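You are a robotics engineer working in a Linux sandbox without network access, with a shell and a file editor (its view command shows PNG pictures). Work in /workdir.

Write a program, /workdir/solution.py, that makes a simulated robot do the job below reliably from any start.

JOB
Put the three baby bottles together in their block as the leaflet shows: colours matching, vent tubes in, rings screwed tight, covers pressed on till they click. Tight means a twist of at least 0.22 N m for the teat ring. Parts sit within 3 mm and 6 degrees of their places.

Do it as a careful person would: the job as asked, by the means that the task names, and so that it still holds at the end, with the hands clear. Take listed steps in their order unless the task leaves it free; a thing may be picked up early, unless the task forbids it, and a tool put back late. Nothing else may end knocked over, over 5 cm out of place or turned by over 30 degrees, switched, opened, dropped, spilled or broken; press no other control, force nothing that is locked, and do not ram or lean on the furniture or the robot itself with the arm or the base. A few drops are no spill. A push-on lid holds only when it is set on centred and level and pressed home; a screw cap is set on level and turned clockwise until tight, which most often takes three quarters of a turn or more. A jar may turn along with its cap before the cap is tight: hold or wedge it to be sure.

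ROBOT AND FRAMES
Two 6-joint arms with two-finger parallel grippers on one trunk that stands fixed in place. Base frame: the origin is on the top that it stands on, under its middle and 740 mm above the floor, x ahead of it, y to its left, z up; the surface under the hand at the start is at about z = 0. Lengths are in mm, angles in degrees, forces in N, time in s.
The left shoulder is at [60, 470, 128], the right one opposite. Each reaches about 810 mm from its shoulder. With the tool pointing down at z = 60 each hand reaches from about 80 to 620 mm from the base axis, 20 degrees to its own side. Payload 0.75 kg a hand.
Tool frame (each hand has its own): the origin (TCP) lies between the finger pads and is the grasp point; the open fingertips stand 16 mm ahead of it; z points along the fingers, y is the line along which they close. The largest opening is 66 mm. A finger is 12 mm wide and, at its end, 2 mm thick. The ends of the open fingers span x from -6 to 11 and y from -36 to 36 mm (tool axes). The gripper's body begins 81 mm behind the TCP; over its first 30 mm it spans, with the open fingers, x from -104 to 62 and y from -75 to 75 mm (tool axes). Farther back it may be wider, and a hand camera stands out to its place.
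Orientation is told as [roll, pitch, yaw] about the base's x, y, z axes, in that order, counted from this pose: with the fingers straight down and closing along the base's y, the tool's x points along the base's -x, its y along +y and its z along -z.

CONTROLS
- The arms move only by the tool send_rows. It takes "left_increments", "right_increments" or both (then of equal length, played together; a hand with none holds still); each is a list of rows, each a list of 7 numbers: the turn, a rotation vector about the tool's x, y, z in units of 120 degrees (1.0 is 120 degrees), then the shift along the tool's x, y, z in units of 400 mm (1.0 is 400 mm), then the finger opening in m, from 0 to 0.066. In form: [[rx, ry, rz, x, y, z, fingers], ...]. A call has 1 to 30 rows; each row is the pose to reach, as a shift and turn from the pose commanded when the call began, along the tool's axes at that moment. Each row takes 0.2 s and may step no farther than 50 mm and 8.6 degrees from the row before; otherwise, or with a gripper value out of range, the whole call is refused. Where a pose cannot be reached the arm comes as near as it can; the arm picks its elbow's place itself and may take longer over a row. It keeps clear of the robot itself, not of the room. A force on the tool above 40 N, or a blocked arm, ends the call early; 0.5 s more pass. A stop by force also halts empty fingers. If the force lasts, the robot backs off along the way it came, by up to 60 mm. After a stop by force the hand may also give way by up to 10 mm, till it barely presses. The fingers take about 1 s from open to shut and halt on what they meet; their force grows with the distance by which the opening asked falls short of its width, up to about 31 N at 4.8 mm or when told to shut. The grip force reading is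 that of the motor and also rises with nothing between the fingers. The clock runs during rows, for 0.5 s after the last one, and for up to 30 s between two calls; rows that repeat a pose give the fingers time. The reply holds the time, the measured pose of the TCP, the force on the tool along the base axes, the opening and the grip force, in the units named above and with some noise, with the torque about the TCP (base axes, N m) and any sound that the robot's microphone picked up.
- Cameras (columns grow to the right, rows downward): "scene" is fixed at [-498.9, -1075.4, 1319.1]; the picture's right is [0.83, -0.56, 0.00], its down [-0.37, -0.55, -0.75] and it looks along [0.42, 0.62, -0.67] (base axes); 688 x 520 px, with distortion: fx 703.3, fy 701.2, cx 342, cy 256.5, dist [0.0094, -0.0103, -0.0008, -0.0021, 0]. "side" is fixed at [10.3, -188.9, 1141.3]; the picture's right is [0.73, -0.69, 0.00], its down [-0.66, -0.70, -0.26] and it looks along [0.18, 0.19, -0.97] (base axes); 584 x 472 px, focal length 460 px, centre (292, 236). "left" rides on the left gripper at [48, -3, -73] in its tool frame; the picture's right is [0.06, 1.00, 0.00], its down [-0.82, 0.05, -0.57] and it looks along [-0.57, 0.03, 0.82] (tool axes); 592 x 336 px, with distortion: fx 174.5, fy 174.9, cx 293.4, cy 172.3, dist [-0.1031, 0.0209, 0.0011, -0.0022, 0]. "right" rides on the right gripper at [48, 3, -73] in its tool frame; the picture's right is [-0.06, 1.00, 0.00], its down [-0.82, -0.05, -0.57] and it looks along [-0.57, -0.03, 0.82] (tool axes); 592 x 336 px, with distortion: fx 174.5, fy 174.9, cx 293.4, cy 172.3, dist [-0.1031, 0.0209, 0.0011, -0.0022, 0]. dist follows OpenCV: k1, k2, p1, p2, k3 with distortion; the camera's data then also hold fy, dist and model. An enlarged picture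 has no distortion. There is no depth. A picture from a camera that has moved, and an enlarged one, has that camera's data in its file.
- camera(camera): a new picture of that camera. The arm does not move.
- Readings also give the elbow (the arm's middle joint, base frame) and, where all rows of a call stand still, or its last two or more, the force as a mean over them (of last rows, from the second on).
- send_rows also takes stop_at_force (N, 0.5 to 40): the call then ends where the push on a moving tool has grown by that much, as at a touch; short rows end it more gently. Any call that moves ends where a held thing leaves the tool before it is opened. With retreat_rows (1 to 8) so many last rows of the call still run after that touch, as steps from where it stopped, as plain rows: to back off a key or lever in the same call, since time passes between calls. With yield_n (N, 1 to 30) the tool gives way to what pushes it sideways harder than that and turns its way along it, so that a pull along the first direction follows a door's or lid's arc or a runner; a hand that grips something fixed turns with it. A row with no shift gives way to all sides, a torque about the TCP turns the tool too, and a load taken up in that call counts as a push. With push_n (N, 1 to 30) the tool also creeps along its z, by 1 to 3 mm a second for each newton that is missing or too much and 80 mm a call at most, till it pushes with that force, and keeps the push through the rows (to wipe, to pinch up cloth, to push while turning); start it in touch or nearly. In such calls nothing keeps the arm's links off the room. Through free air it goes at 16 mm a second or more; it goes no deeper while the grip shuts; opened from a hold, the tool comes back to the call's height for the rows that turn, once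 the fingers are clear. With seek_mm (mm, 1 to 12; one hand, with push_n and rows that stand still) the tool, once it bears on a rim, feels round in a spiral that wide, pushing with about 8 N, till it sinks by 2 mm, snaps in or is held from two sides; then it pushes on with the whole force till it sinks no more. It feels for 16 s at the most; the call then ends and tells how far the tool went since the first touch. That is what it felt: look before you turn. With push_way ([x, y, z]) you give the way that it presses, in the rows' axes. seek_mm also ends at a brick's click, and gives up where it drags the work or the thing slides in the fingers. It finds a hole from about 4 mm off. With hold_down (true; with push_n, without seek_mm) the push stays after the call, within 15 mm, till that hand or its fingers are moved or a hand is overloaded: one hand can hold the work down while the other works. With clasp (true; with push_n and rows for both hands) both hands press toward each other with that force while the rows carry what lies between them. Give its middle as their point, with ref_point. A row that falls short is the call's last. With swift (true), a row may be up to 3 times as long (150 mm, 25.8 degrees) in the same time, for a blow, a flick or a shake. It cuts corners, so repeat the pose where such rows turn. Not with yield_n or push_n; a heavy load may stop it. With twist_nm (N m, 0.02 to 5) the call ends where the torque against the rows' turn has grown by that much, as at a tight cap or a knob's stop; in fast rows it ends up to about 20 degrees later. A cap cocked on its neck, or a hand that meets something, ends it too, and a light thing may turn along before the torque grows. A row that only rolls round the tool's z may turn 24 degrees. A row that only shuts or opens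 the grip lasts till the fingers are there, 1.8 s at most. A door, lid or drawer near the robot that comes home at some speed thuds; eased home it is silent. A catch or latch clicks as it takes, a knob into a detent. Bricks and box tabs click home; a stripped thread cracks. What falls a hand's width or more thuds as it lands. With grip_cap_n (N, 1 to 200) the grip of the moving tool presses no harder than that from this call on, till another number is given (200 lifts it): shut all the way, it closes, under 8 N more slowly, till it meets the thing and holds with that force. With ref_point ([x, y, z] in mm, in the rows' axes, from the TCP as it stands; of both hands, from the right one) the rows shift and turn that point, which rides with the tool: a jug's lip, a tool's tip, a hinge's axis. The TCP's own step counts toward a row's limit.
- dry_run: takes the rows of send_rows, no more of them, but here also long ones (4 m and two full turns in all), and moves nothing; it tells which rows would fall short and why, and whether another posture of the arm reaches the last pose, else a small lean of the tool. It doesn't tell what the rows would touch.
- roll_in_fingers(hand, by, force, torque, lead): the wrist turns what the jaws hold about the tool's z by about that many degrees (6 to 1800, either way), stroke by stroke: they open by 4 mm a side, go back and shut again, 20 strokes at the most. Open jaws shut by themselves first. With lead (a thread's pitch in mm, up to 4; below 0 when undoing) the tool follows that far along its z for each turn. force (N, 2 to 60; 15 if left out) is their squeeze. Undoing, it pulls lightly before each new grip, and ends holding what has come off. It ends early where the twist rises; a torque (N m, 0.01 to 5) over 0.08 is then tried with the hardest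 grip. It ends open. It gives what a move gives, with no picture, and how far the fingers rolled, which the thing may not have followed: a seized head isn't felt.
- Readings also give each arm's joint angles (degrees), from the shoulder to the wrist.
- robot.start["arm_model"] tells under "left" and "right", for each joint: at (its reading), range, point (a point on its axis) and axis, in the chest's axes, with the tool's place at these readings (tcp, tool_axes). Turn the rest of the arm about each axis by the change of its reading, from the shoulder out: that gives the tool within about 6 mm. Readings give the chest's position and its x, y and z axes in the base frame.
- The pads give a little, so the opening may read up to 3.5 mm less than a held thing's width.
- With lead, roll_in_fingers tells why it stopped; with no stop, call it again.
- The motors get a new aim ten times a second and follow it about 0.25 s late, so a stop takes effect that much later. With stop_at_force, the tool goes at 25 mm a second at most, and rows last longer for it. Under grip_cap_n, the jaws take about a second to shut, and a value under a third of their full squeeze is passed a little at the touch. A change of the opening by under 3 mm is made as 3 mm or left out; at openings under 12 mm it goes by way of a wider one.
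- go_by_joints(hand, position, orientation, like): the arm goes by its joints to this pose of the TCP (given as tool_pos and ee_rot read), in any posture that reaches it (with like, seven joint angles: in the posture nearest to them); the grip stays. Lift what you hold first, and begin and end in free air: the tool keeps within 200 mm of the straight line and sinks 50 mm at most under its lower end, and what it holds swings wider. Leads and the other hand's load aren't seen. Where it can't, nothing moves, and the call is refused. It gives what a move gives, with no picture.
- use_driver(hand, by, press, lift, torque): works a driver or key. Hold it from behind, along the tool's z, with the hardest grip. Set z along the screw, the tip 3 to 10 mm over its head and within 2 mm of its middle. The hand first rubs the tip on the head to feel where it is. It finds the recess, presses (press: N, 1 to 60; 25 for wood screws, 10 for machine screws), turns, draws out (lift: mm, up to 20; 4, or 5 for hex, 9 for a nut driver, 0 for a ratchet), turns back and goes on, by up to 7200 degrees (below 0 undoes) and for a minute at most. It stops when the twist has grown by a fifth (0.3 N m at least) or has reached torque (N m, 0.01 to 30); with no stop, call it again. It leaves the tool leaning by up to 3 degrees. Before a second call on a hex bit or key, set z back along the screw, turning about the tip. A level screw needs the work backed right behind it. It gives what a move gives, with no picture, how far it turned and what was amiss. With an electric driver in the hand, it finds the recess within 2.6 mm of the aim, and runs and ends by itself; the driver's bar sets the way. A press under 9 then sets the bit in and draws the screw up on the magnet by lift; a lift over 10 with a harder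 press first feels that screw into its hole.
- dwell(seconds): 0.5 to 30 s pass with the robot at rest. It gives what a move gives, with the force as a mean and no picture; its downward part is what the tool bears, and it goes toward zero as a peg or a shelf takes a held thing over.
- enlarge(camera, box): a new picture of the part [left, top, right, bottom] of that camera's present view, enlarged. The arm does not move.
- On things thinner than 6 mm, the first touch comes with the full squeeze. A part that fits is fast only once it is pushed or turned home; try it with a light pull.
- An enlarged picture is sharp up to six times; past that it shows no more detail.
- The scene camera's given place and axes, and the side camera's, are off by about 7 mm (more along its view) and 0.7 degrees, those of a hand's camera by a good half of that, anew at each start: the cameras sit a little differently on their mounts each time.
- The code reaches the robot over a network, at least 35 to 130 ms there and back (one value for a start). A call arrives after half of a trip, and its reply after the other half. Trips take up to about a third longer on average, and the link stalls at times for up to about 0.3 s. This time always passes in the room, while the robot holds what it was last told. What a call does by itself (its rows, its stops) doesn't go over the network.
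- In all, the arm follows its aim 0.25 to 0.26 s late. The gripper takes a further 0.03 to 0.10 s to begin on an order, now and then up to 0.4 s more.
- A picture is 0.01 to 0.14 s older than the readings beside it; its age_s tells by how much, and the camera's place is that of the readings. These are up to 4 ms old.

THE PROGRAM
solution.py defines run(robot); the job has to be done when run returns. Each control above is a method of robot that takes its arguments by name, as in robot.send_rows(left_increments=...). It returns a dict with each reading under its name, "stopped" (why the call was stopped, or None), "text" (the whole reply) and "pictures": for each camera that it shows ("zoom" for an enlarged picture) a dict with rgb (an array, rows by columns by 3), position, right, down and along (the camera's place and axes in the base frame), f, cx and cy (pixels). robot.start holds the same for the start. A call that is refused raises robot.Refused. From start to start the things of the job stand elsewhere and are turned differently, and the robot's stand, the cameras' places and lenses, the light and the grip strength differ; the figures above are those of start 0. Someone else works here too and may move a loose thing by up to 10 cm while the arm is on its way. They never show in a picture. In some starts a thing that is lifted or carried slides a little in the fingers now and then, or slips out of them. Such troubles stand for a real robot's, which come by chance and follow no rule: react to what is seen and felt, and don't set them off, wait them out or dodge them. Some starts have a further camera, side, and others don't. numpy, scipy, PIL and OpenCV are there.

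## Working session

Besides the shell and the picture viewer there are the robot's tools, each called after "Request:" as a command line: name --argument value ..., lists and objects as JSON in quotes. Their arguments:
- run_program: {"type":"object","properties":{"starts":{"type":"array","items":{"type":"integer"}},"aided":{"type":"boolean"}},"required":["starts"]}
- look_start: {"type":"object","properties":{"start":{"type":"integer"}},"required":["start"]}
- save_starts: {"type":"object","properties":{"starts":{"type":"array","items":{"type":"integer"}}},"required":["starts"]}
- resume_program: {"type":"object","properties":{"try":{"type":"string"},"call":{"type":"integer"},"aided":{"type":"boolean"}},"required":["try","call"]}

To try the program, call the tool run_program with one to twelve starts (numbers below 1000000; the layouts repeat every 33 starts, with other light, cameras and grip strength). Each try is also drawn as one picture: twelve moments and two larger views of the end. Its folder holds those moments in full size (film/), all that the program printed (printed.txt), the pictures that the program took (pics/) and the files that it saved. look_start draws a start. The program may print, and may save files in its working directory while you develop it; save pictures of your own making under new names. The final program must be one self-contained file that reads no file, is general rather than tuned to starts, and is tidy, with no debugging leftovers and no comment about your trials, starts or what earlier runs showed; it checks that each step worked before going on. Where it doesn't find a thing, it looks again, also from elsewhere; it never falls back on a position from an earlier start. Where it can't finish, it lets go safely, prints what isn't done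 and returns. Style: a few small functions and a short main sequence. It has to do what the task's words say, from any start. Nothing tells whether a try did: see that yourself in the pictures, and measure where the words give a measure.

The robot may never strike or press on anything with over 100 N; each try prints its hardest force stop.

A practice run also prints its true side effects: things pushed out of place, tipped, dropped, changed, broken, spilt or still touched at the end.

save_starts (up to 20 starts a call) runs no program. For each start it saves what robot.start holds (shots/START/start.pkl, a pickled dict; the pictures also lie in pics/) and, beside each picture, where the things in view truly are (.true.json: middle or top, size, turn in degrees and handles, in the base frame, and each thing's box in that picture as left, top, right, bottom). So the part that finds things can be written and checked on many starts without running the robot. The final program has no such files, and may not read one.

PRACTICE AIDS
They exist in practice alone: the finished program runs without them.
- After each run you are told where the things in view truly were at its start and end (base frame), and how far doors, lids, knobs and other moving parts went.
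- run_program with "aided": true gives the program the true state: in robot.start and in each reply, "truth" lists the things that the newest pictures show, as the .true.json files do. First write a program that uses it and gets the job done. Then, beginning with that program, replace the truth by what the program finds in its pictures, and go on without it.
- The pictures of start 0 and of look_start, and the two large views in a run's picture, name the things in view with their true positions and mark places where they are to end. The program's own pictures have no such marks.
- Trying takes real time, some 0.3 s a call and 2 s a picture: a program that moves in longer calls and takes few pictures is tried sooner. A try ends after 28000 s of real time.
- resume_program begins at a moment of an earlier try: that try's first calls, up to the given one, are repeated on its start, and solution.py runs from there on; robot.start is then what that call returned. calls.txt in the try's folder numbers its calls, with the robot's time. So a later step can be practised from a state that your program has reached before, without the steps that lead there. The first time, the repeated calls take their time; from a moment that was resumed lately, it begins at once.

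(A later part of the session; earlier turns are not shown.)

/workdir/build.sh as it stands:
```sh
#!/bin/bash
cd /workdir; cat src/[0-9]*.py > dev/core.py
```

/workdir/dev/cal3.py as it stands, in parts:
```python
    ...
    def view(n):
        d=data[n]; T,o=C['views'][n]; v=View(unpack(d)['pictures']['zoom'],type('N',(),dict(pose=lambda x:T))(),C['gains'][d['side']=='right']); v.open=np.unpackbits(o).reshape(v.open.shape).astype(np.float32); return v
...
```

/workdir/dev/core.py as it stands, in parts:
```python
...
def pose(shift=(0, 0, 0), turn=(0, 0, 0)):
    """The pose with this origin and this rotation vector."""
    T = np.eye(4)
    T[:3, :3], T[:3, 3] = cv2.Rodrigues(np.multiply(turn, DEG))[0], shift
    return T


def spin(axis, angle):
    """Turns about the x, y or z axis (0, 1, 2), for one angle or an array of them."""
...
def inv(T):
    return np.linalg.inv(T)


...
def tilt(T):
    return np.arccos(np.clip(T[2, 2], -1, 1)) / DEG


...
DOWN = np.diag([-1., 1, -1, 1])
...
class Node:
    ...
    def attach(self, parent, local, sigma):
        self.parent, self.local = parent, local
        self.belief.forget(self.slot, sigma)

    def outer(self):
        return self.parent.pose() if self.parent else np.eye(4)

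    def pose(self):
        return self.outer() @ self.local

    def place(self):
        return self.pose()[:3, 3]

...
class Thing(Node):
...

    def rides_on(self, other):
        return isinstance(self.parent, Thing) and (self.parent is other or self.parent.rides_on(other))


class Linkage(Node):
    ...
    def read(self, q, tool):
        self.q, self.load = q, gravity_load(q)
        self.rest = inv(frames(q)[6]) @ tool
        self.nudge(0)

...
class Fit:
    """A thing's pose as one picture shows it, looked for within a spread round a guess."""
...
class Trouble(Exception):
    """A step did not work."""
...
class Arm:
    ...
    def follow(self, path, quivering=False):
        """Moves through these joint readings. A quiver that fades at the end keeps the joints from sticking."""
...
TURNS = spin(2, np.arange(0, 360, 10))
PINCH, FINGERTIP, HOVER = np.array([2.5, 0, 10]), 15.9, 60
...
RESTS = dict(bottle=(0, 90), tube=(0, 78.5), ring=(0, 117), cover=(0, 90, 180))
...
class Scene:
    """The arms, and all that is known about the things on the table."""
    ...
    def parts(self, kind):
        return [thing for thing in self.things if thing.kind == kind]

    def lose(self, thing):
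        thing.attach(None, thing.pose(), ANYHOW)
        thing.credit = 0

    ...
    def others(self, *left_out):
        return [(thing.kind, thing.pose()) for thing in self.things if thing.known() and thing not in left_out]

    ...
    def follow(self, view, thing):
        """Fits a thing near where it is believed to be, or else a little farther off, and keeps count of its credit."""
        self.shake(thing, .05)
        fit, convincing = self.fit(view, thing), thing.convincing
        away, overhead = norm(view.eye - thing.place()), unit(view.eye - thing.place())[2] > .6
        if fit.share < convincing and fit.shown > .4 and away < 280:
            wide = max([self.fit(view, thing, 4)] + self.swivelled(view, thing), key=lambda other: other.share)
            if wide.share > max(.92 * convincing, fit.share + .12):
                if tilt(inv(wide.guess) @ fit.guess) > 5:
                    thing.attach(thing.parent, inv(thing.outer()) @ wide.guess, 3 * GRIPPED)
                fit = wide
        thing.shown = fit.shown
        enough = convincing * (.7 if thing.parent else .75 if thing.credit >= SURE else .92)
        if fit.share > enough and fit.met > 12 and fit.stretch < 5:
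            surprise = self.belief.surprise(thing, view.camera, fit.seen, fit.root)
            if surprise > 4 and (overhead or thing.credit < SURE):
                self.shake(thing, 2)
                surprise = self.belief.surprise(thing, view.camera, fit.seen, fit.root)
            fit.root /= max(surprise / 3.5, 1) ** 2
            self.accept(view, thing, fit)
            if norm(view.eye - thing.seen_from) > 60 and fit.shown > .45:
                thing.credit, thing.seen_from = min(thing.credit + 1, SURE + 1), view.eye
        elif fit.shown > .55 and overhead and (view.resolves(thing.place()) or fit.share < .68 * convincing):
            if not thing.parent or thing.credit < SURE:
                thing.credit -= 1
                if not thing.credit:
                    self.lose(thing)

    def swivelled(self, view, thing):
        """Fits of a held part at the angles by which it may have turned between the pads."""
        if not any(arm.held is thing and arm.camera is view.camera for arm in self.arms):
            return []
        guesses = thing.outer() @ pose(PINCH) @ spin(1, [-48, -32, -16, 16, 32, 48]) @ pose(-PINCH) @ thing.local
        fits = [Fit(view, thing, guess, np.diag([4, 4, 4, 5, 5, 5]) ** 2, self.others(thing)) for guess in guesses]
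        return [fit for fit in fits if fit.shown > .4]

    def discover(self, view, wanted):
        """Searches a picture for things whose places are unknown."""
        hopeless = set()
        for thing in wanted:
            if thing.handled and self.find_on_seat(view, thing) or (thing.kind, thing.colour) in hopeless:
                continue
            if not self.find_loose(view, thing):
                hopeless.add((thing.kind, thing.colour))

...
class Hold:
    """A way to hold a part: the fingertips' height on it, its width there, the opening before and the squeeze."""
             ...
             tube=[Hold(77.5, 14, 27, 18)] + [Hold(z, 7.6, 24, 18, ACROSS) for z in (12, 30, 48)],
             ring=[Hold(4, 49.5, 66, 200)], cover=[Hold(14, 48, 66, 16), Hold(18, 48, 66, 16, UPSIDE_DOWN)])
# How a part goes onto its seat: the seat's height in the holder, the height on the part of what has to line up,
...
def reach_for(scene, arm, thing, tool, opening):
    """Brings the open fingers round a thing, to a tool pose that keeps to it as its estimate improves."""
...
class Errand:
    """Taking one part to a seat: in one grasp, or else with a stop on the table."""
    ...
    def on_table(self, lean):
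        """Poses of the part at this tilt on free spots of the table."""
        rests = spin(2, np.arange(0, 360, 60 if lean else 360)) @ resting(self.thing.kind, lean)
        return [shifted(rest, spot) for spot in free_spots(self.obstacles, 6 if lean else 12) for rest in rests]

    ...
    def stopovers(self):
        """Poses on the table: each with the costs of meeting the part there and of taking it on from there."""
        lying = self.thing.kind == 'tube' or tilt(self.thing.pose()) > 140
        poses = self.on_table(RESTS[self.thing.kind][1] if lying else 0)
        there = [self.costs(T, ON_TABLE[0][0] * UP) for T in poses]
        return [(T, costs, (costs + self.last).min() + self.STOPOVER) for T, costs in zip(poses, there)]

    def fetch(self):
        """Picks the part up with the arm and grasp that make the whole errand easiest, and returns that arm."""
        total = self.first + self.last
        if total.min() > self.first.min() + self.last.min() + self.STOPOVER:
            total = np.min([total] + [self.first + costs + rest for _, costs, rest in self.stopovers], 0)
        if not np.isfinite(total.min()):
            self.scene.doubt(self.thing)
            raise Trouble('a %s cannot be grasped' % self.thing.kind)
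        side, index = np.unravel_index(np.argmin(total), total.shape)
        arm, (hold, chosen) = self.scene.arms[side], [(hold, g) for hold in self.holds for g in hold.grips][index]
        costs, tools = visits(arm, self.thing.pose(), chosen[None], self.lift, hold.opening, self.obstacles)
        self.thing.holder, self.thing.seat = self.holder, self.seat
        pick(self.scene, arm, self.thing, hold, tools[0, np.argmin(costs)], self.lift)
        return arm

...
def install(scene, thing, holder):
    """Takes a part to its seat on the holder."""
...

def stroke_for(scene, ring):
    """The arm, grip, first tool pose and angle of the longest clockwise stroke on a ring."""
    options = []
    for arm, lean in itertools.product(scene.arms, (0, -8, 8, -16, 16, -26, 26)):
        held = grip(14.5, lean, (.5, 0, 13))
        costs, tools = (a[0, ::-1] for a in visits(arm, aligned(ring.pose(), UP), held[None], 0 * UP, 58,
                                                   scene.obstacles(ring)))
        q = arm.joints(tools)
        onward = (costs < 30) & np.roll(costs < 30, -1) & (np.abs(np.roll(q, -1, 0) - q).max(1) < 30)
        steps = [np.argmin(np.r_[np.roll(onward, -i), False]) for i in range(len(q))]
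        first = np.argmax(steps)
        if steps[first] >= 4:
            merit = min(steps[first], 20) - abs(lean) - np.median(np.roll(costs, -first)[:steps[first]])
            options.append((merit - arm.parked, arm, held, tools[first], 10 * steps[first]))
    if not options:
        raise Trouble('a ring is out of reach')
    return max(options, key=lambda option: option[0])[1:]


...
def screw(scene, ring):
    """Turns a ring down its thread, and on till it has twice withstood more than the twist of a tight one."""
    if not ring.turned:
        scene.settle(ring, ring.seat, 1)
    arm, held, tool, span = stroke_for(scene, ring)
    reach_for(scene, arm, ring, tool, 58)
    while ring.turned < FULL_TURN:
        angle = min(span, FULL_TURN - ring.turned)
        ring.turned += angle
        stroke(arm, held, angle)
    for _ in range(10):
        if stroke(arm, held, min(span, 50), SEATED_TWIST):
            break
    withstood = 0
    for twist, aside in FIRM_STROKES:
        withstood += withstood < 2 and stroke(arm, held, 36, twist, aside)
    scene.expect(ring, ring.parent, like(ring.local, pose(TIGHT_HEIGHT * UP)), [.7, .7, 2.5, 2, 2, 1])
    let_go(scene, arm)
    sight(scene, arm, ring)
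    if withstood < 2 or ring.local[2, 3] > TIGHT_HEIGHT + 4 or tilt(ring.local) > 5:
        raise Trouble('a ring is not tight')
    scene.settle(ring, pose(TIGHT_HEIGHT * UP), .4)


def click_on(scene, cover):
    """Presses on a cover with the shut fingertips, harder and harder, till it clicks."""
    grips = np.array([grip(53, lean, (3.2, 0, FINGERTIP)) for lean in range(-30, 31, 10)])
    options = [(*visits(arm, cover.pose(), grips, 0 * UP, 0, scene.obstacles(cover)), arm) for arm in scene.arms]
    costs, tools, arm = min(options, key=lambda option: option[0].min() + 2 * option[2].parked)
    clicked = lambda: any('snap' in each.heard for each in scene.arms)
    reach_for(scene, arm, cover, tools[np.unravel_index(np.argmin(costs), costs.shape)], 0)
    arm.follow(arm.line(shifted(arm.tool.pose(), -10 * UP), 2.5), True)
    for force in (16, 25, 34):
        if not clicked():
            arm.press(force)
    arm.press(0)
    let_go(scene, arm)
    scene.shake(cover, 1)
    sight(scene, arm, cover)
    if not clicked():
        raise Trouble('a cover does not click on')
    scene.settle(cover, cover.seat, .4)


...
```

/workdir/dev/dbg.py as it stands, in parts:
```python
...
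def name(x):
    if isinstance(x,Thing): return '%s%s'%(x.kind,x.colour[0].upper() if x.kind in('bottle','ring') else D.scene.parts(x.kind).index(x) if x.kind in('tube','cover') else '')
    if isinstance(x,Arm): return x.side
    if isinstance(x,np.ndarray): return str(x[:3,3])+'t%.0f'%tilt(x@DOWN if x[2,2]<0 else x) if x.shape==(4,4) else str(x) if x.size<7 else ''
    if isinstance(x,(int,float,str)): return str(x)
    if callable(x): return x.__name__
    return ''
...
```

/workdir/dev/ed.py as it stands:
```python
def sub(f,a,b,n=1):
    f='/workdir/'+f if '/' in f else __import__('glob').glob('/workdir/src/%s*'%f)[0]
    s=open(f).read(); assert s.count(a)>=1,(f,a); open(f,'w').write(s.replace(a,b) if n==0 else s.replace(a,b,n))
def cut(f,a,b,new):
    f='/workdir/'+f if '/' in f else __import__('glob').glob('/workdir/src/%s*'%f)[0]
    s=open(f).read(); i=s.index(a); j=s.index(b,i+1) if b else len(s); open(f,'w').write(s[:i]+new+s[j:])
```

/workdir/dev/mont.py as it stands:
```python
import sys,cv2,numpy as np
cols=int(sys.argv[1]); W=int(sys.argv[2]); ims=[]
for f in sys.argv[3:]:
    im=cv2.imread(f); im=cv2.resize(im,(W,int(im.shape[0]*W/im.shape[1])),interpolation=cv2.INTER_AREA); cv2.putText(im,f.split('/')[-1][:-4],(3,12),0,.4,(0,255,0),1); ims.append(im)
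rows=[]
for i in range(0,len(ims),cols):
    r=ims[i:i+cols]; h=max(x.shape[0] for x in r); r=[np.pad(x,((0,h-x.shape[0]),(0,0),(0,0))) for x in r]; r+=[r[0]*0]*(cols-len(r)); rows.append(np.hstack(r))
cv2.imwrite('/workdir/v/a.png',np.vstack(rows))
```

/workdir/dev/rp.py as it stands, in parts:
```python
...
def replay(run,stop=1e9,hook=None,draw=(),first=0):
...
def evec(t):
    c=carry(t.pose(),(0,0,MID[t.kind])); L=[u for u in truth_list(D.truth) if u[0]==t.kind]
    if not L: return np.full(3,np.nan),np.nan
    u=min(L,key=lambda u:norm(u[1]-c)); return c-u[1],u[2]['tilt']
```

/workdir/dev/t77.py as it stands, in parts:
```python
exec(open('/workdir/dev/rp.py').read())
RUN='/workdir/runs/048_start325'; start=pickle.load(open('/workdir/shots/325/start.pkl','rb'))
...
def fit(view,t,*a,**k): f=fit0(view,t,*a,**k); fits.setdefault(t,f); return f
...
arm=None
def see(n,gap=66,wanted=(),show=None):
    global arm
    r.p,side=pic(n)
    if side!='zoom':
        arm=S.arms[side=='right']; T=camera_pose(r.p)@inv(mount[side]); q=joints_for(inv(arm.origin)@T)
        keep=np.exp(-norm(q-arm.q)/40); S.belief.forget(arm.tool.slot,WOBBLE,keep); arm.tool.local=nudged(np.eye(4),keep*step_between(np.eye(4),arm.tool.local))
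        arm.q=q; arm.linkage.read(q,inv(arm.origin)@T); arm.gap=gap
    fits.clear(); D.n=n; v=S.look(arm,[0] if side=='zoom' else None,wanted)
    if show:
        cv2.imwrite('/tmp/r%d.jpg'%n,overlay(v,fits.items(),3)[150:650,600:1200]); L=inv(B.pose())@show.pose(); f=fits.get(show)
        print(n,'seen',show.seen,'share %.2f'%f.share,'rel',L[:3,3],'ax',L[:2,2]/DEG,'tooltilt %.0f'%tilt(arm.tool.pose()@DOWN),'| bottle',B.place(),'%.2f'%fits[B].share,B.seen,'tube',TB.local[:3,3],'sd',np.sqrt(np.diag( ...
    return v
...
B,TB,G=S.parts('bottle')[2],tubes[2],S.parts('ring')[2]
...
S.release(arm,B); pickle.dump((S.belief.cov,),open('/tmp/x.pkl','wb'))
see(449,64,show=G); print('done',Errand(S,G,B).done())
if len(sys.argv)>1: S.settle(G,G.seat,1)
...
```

View /workdir/v/a.png

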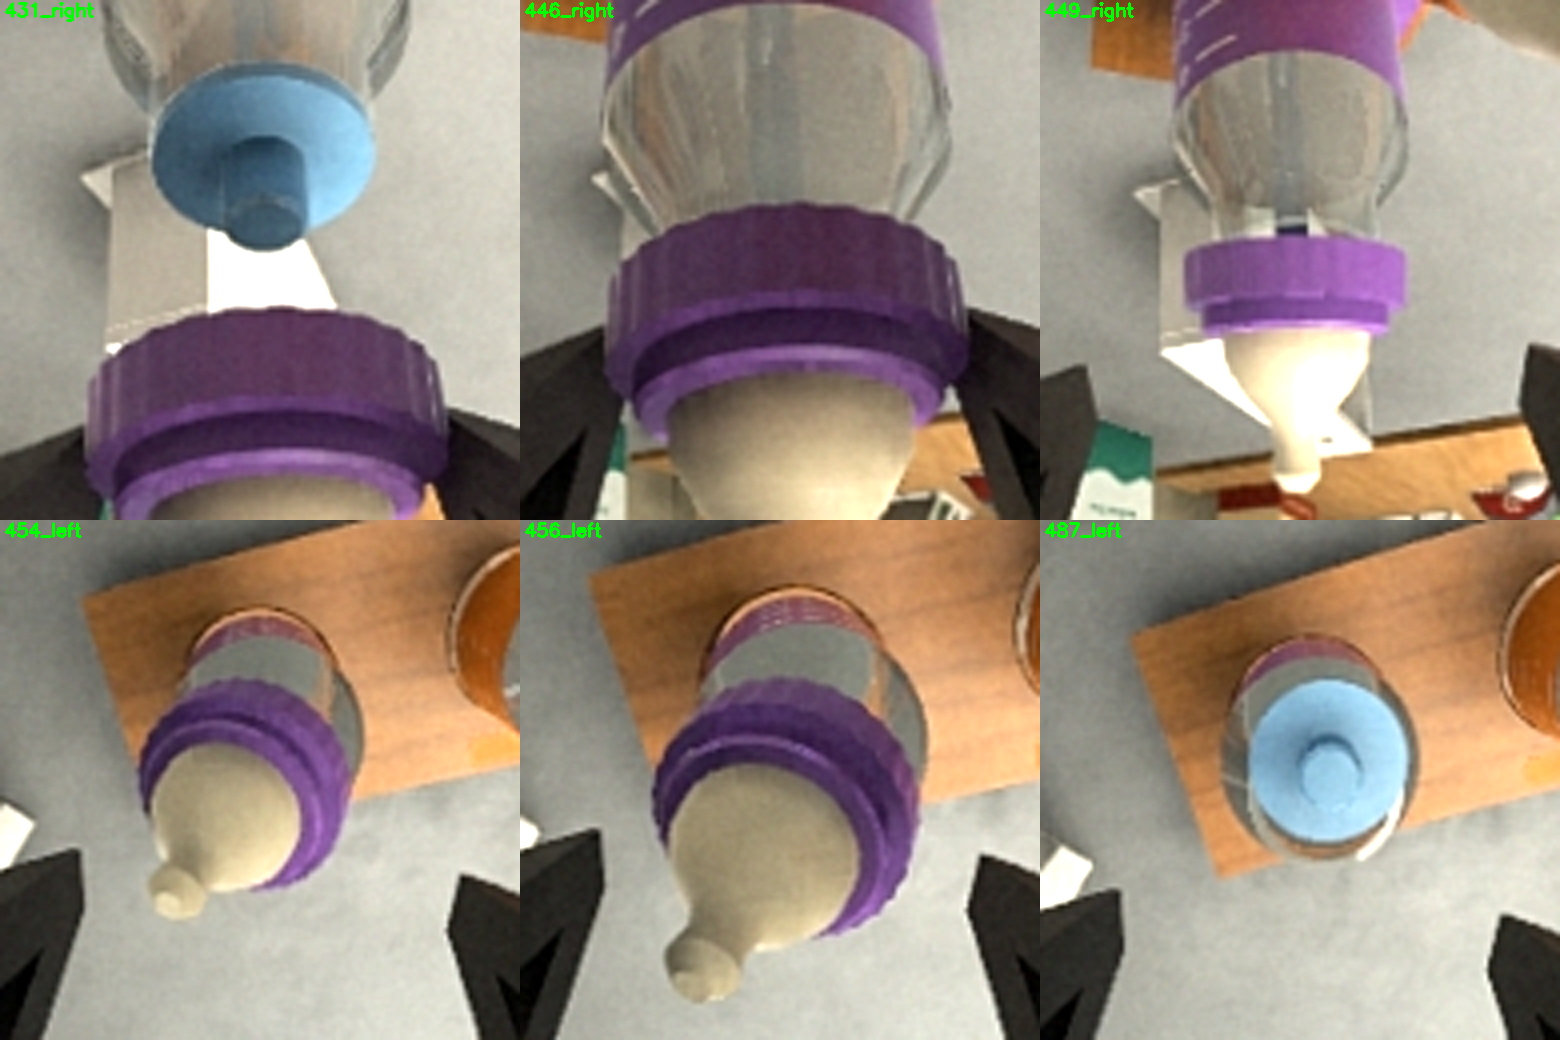

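```bash
cd /workdir; sed -i "s/'%.2f'%fits\[B\].share/'%.2f'%(fits[B].share if B in fits else 0)/" dev/t77.py; export OMP_NUM_THREADS=1 OPENBLAS_NUM_THREADS=1; python3 dev/t77.py settle && python3 dev/mont.py 4 480 /tmp/r{432,434,436,441,446,449,454,456}.jpg; python3 dev/t77.py | tail -4
```

```text
[] [294.3  63.6  -0.5]
421 seen True share 0.78 rel [-318.2 -430.6   -8.4] ax [ 0.  -0.1] tooltilt 39 | bottle [357.7 135.9   7.6] 0.00 False tube [ 0.   0.  41.5] sd [9.2 2.3 1.2]
423 seen True share 0.72 rel [-318.1 -430.5   -8.5] ax [ 0.  -0.1] tooltilt 40 | bottle [357.7 135.8   7.6] 0.64 True tube [ 0.   0.  41.5] sd [9.2 2.3 1.2]
427 seen True share 0.70 rel [-319.6 -432.2   48. ] ax [-0.4  0.2] tooltilt 39 | bottle [357.7 135.8   7.6] 0.68 True tube [ 0.   0.  41.5] sd [9.3 2.5 1.4]
431 seen True share 0.71 rel [ -0.7  -1.7 155.8] ax [-3.5 -0.7] tooltilt 43 | bottle [358.  135.5   7.8] 0.73 True tube [-1.5 -0.6 41.4] sd [0.6 1.1 0.8]
432 seen True share 0.68 rel [ -0.5  -1.5 155.4] ax [-3.4 -0.7] tooltilt 43 | bottle [358.1 135.5   7.8] 0.68 True tube [-2.1 -0.7 41.4] sd [0.5 1.  0.7]
434 seen True share 0.66 rel [ -2.3  -0.9 120. ] ax [-3.9 -1.2] tooltilt 43 | bottle [358.1 135.6   7.7] 0.74 True tube [-1.9 -0.7 41.4] sd [0.5 0.9 0.6]
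436 seen True share 0.72 rel [ -1.6  -0.3 118.3] ax [-5.4 -1.6] tooltilt 44 | bottle [358.1 135.7   7.7] 0.74 True tube [-1.9 -0.7 41.4] sd [0.5 0.8 0.6]
439 seen True share 0.70 rel [ -2.   -0.9 114.9] ax [-5.2 -1.4] tooltilt 44 | bottle [358.2 135.8   7.6] 0.59 True tube [-1.9 -0.7 41.4] sd [0.4 0.8 0.6]
441 seen True share 0.71 rel [ -3.7  -2.2 113.4] ax [-4.5 -1.4] tooltilt 43 | bottle [358.1 135.7   7.6] 0.63 True tube [-1.8 -0.7 41.4] sd [0.4 0.8 0.6]
444 seen True share 0.71 rel [ -3.   -0.9 114.2] ax [-5.1 -1.8] tooltilt 44 | bottle [358.2 135.7   7.6] 0.66 True tube [-1.8 -0.7 41.4] sd [0.4 0.8 0.6]
446 seen True share 0.70 rel [ -3.7  -0.7 109.3] ax [-4.9 -1.7] tooltilt 43 | bottle [358.1 135.5   7.6] 0.67 True tube [-1.8 -0.7 41.4] sd [0.4 0.8 0.5]
449 seen False share 0.40 rel [ -3.7  -0.7 109.3] ax [-4.9 -1.7] tooltilt 43 | bottle [358.  135.5   7.5] 0.70 True tube [-1.8 -0.7 41.4] sd [1.5 1.5 2. ]
done False
454 seen True share 0.50 rel [  2.8   1.4 105.6] ax [-0. -0.] tooltilt 0 | bottle [358.4 136.1   7.4] 0.61 False tube [-1.8 -0.7 41.4] sd [0.8 0.8 0.2]
456 seen True share 0.46 rel [  4.3   2.5 105.6] ax [-0. -0.] tooltilt 0 | bottle [358.6 136.2   7.4] 0.78 False tube [-1.8 -0.7 41.4] sd [0.5 0.5 0.2]
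done False
done False
454 seen True share 0.53 rel [  5.6   1.5 110.2] ax [-5.2 -4.1] tooltilt 0 | bottle [358.3 135.9   7.5] 0.61 False tube [-1.8 -0.7 41.4] sd [0.8 0.9 2.6]
456 seen True share 0.55 rel [  5.3   2.2 108.9] ax [-2.3 -6.7] tooltilt 0 | bottle [358.5 135.9   7.4] 0.78 False tube [-1.8 -0.7 41.4] sd [0.8 0.8 2.1]
done False
```

View /workdir/v/a.png

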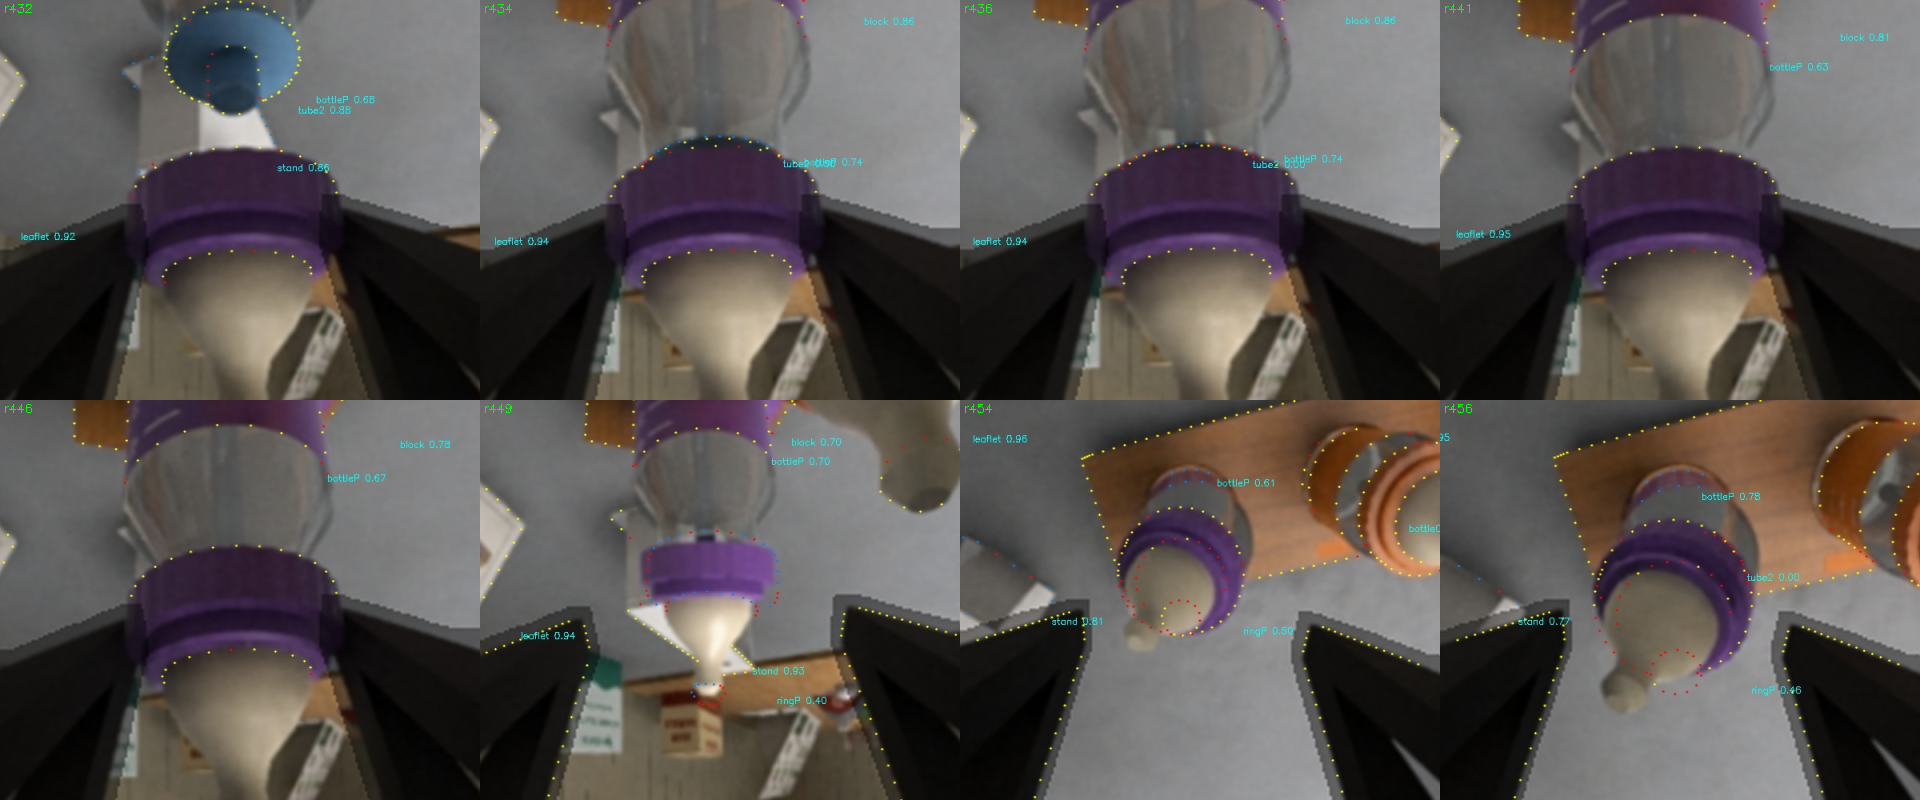

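```bash
cd /workdir/dev; python3 - <<'E'
from ed import *
sub('50','''        if fit.share < convincing and fit.shown > .4 and away < 280:
            wide = max([self.fit(view, thing, 4)] + self.swivelled(view, thing), key=lambda other: other.share)''','''        if fit.share < convincing + .1 * thing.perched() and fit.shown > .4 and away < 280:
            wide = max([self.fit(view, thing, 4)] + self.tipped(view, thing), key=lambda other: other.share)''')
cut('50','    def swivelled','    def discover','''    def tipped(self, view, thing):
        """Fits of a part at the angles by which it may have tipped on its seat or turned between the pads."""
        guesses = thing.pose() @ TURNS[::6] @ spin(1, 17) if thing.perched() else []
        if any(arm.held is thing and arm.camera is view.camera for arm in self.arms):
            guesses = thing.outer() @ pose(PINCH) @ spin(1, [-48, -32, -16, 16, 32, 48]) @ pose(-PINCH) @ thing.local
        fits = [Fit(view, thing, guess, np.diag([4, 4, 4, 5, 5, 5]) ** 2, self.others(thing)) for guess in guesses]
        return [fit for fit in fits if fit.shown > .4 and fit.met]

''')
sub('10','''    def rides_on(self, other):''','''    def perched(self):
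        """Whether this is a ring or a cover that only rests on its holder as yet."""
        return self.kind in ('ring', 'cover') and isinstance(self.parent, Thing) and not (self.fitted or self.turned)

    def rides_on(self, other):''')
E
cd ..; ./build.sh; export OMP_NUM_THREADS=1 OPENBLAS_NUM_THREADS=1; python3 dev/t77.py settle | tail -6; python3 dev/t77.py | tail -5; sed -i 's/^see(449,64,show=G); print/if len(sys.argv)<3: see(449,64,show=G)\nprint/' dev/t77.py; python3 dev/t77.py settle skip | tail -4;  python3 dev/mont.py 3 600 /tmp/r{449,454,456}.jpg
```

```text
446 seen True share 0.70 rel [ -3.7  -0.7 109.3] ax [-4.9 -1.7] tooltilt 43 | bottle [358.1 135.5   7.6] 0.67 True tube [-1.8 -0.7 41.4] sd [0.4 0.8 0.5]
449 seen True share 0.62 rel [  1.8   1.1 107.9] ax [15.6  2.7] tooltilt 43 | bottle [358.  135.5   7.5] 0.70 True tube [-1.8 -0.7 41.4] sd [0.9 1.6 0.9]
done False
454 seen True share 0.84 rel [  3.    1.5 108. ] ax [19.   4.8] tooltilt 0 | bottle [358.3 135.8   7.6] 0.61 False tube [-1.9 -0.7 41.4] sd [0.7 0.8 2.4]
456 seen True share 0.85 rel [  2.8   1.5 107.9] ax [19.   4.9] tooltilt 0 | bottle [358.5 135.8   7.6] 0.76 False tube [-1.9 -0.7 41.4] sd [0.6 0.6 1.5]
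done False
449 seen True share 0.62 rel [  1.8   1.1 107.9] ax [15.6  2.7] tooltilt 43 | bottle [358.  135.5   7.5] 0.70 True tube [-1.8 -0.7 41.4] sd [0.9 1.6 0.9]
done False
454 seen True share 0.84 rel [  3.4   1.8 106.9] ax [17.7  3.6] tooltilt 0 | bottle [358.3 136.    7.4] 0.61 False tube [-1.8 -0.7 41.4] sd [0.5 0.7 0.6]
456 seen True share 0.87 rel [  3.1   1.8 107.1] ax [18.5  4.2] tooltilt 0 | bottle [358.4 136.    7.4] 0.74 False tube [-1.8 -0.7 41.4] sd [0.4 0.6 0.6]
done False
done False
454 seen True share 0.84 rel [  3.1   1.3 109. ] ax [19.   4.7] tooltilt 0 | bottle [358.4 135.9   7.5] 0.60 False tube [-1.8 -0.7 41.4] sd [0.7 0.8 2.4]
456 seen True share 0.87 rel [  3.    1.6 108.7] ax [19.   4.8] tooltilt 0 | bottle [358.5 135.9   7.5] 0.78 False tube [-1.8 -0.7 41.4] sd [0.6 0.6 1.5]
done False
```

View /workdir/v/a.png

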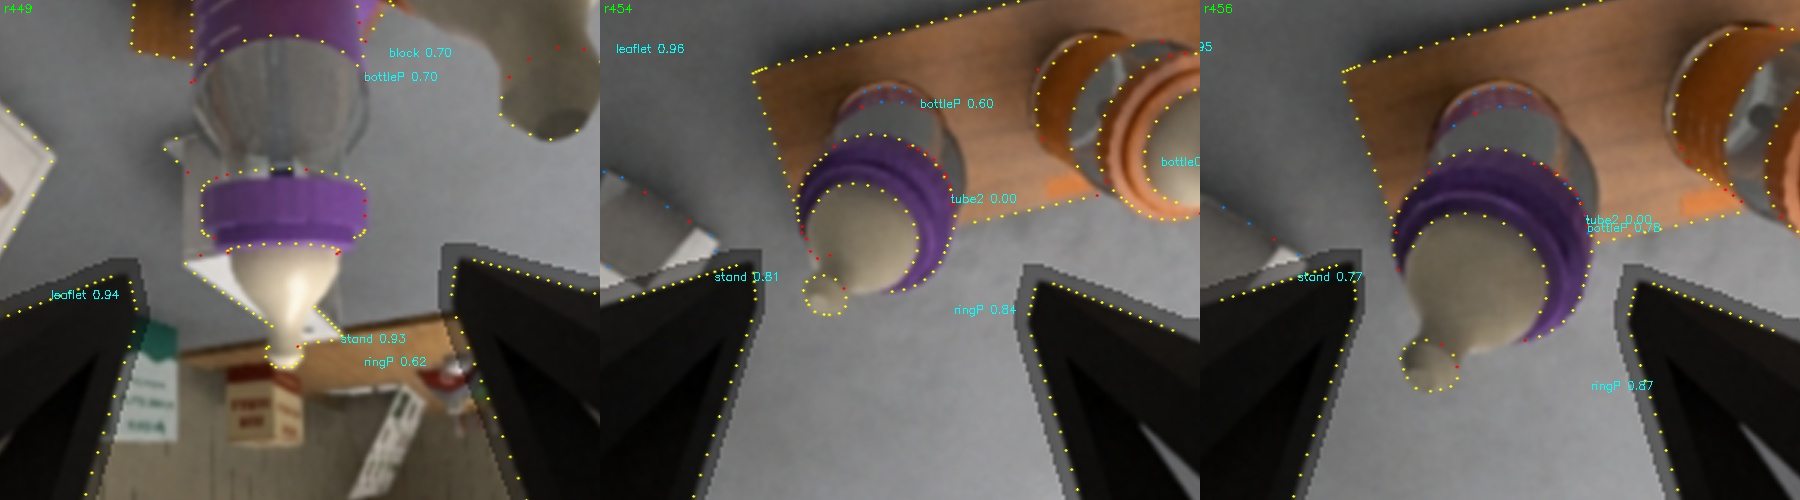

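```bash
cd /workdir/dev; python3 - <<'E'
from ed import *
sub('60','''ring=[Hold(4, 49.5, 66, 200)], cover=''','''ring=[Hold(4, 49.5, 66, 200), Hold(6, 49.5, 66, 200, (-110, -90, 90, 110))],
             cover=''')
sub('60','''        lying = self.thing.kind == 'tube' or tilt(self.thing.pose()) > 140
        poses = self.on_table(RESTS[self.thing.kind][1] if lying else 0)
''','''        kind, lean = self.thing.kind, tilt(self.thing.pose())
        poses = self.on_table(RESTS[kind][1]) if kind == 'tube' or lean > 45 else []
        poses += self.on_table(0) if kind != 'tube' and lean < 140 else []
''')
sub('60','''            total = np.min([total] + [self.first + costs + rest for _, costs, rest in self.stopovers], 0)
''','''            total = np.min([total] + [self.first + costs + rest for _, costs, rest in self.stopovers], 0)
        total = np.minimum(total, self.first + 99)
''')
sub('60','''def stroke_for(scene, ring):''','''def check_square(thing):
    if thing.perched() and tilt(thing.local) > 8:
        raise Trouble('a %s sits askew' % thing.kind)


def stroke_for(scene, ring):''')
sub('60','''    reach_for(scene, arm, ring, tool, 58)
''','''    reach_for(scene, arm, ring, tool, 58)
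    check_square(ring)
''')
sub('60','''costs.shape)], 0)
    arm.follow(''','''costs.shape)], 0)
    check_square(cover)
    arm.follow(''')
E
cd ..; ./build.sh; python3 dev/lint.py | tail -3
cat >> dev/t77.py <<'E'
if len(sys.argv)>3:
    import time
    S.lose(G)
    for n in (492,493,494,496,497,498,504,505,506): see(n,66,S.sought)
    print('ring',G.credit,name(G.pose()),'leaflet',S.leaflet.place(),'tube',TB.local[:3,3])
    for a in S.arms: a.held=None
    t0=time.time(); e=Errand(S,G,B); print('lift',e.lift); print(e.first,'\n',e.last)
    def pick(scene,arm,thing,hold,tool,lift):
        L=inv(thing.pose())@tool; print('pick',arm.side,name(tool),'lean',tilt(L@DOWN)); thing.attach(arm.tool,inv(L),np.ones(6)); arm.held=thing; arm.gap=48
    def put(scene,arm,holder,seat,tool):
        print('put',arm.side,name(holder) if holder else None,name(seat),name(tool)); t=arm.held; arm.held=None; t.attach(holder,seat,np.ones(6))
    install(S,G,B); print(time.time()-t0)
E
cat > dev/t78.py <<'E'
exec(open('/workdir/dev/rp.py').read())
run=sys.argv[1]; n_=[0]
def hook(S,n,arm,v,fits,R):
    for t in S.things:
        if t.perched() and t in fits:
            n_[0]+=1; e,tt=evec(t)
            if tilt(t.local)>3.5 or tt>3.5: print(run,n,name(t),'est %.1f true %s share %.2f'%(tilt(t.local),tt,fits[t].share),t.seen)
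f0=Scene.look
def look(s,*a,**k):
    for t in s.parts('ring'): t.turned=640*(abs(t.local[2,3]-100.5)<1.5 and isinstance(t.parent,Thing))
    return f0(s,*a,**k)
Scene.look=look
replay(run,hook=hook); print(run,'looks',n_[0])
E
export OMP_NUM_THREADS=1 OPENBLAS_NUM_THREADS=1
(for r in 045_start84 044_start47 044_start48 045_start55 045_start56; do timeout 200 python3 dev/t78.py $r; done) > /tmp/a.txt 2>&1 &
(python3 dev/t77.py settle skip go | tail -14; for r in 044_start50 044_start52 044_start51 044_start53; do timeout 200 python3 dev/t78.py $r; done) > /tmp/b.txt 2>&1; wait; cat /tmp/b.txt /tmp/a.txt
```

```text
unused name votes 1231
undefined set()
long lines [] lines 1779
454 seen True share 0.84 rel [  3.1   1.3 109. ] ax [19.   4.7] tooltilt 0 | bottle [358.4 135.9   7.5] 0.60 False tube [-1.8 -0.7 41.4] sd [0.7 0.8 2.4]
456 seen True share 0.87 rel [  3.    1.6 108.7] ax [19.   4.8] tooltilt 0 | bottle [358.5 135.9   7.5] 0.78 False tube [-1.8 -0.7 41.4] sd [0.6 0.6 1.5]
done False
ring 3 [487.4  83.6  26.5]t64 leaflet [494.7   4.4   0.9] tube [-2.8 -7.7 41.7]
lift [ 0.  0. 55.]
[[inf inf inf inf inf inf inf inf inf inf inf inf inf 4.  inf 9.2 5.1]
 [inf inf inf inf inf inf inf inf inf inf inf inf inf inf inf inf inf]] 
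 [[ 5.3  3.6  2.1  0.9  0.4  0.2  0.1  0.2  0.7  1.7  3.2  5.1  7.5  inf 10.5  inf  inf]
 [ 5.6  4.2  2.4  inf  inf  inf  inf  inf  inf  inf  4.6  6.7 10.6  inf 14.9  inf  inf]]
pick left [482.5  89.   34.3]t11 lean 110.0
put left None [154.  146.9  28.3]t63 [150.9 140.4  36.1]t8
pick left [149.5 135.6  33.3]t29 lean 90.0
put left bottleP [  0.    0.  105.5]t0 [357.6 145.  121.8]t90
2.2918200492858887
044_start50 looks 21
044_start52 looks 21
044_start51 637 ringO est 5.0 true 8 share 0.81 True
044_start51 641 ringO est 8.3 true 8 share 0.67 True
044_start51 643 ringO est 8.2 true 8 share 0.71 True
044_start51 649 ringO est 8.2 true 8 share 0.72 True
044_start51 650 ringO est 8.1 true 8 share 0.81 True
044_start51 651 ringO est 8.0 true 8 share 0.85 True
044_start51 653 ringO est 1.4 true 8 share 0.58 True
044_start51 655 ringO est 7.5 true 8 share 0.66 True
044_start51 looks 28
044_start53 looks 23
045_start84 looks 21
044_start47 looks 21
044_start48 looks 21
045_start55 looks 21
045_start56 looks 21
```

```bash
cd /workdir; ls; ls keep; wc -l src/*.py; cat build.sh; cat mk.sh
```

```text
__pycache__
build.sh
dev
keep
lg.sh
mk.sh
old021
pics
runs
shots
solution.py
src
start0
v
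v1.py
v2.py
v3.py
v4.py
  291 src/10_geom.py
  321 src/20_vision.py
  146 src/30_arm.py
  188 src/40_plan.py
   99 src/45_search.py
  270 src/50_scene.py
  379 src/60_skills.py
   85 src/70_main.py
 1779 total
#!/bin/bash
cd /workdir; cat src/[0-9]*.py > dev/core.py
#!/bin/bash
# mk.sh [python settings]  -> development solution.py
cd /workdir; ./build.sh; cat dev/core.py dev/dbg.py > dev/live.py; echo "$1" >> dev/live.py; python3 -m py_compile dev/live.py
printf "import sys\nsys.path.insert(0, '/workdir/dev')\nfrom live import run  # $(md5sum < dev/live.py | cut -c1-8)\n" > solution.py
```

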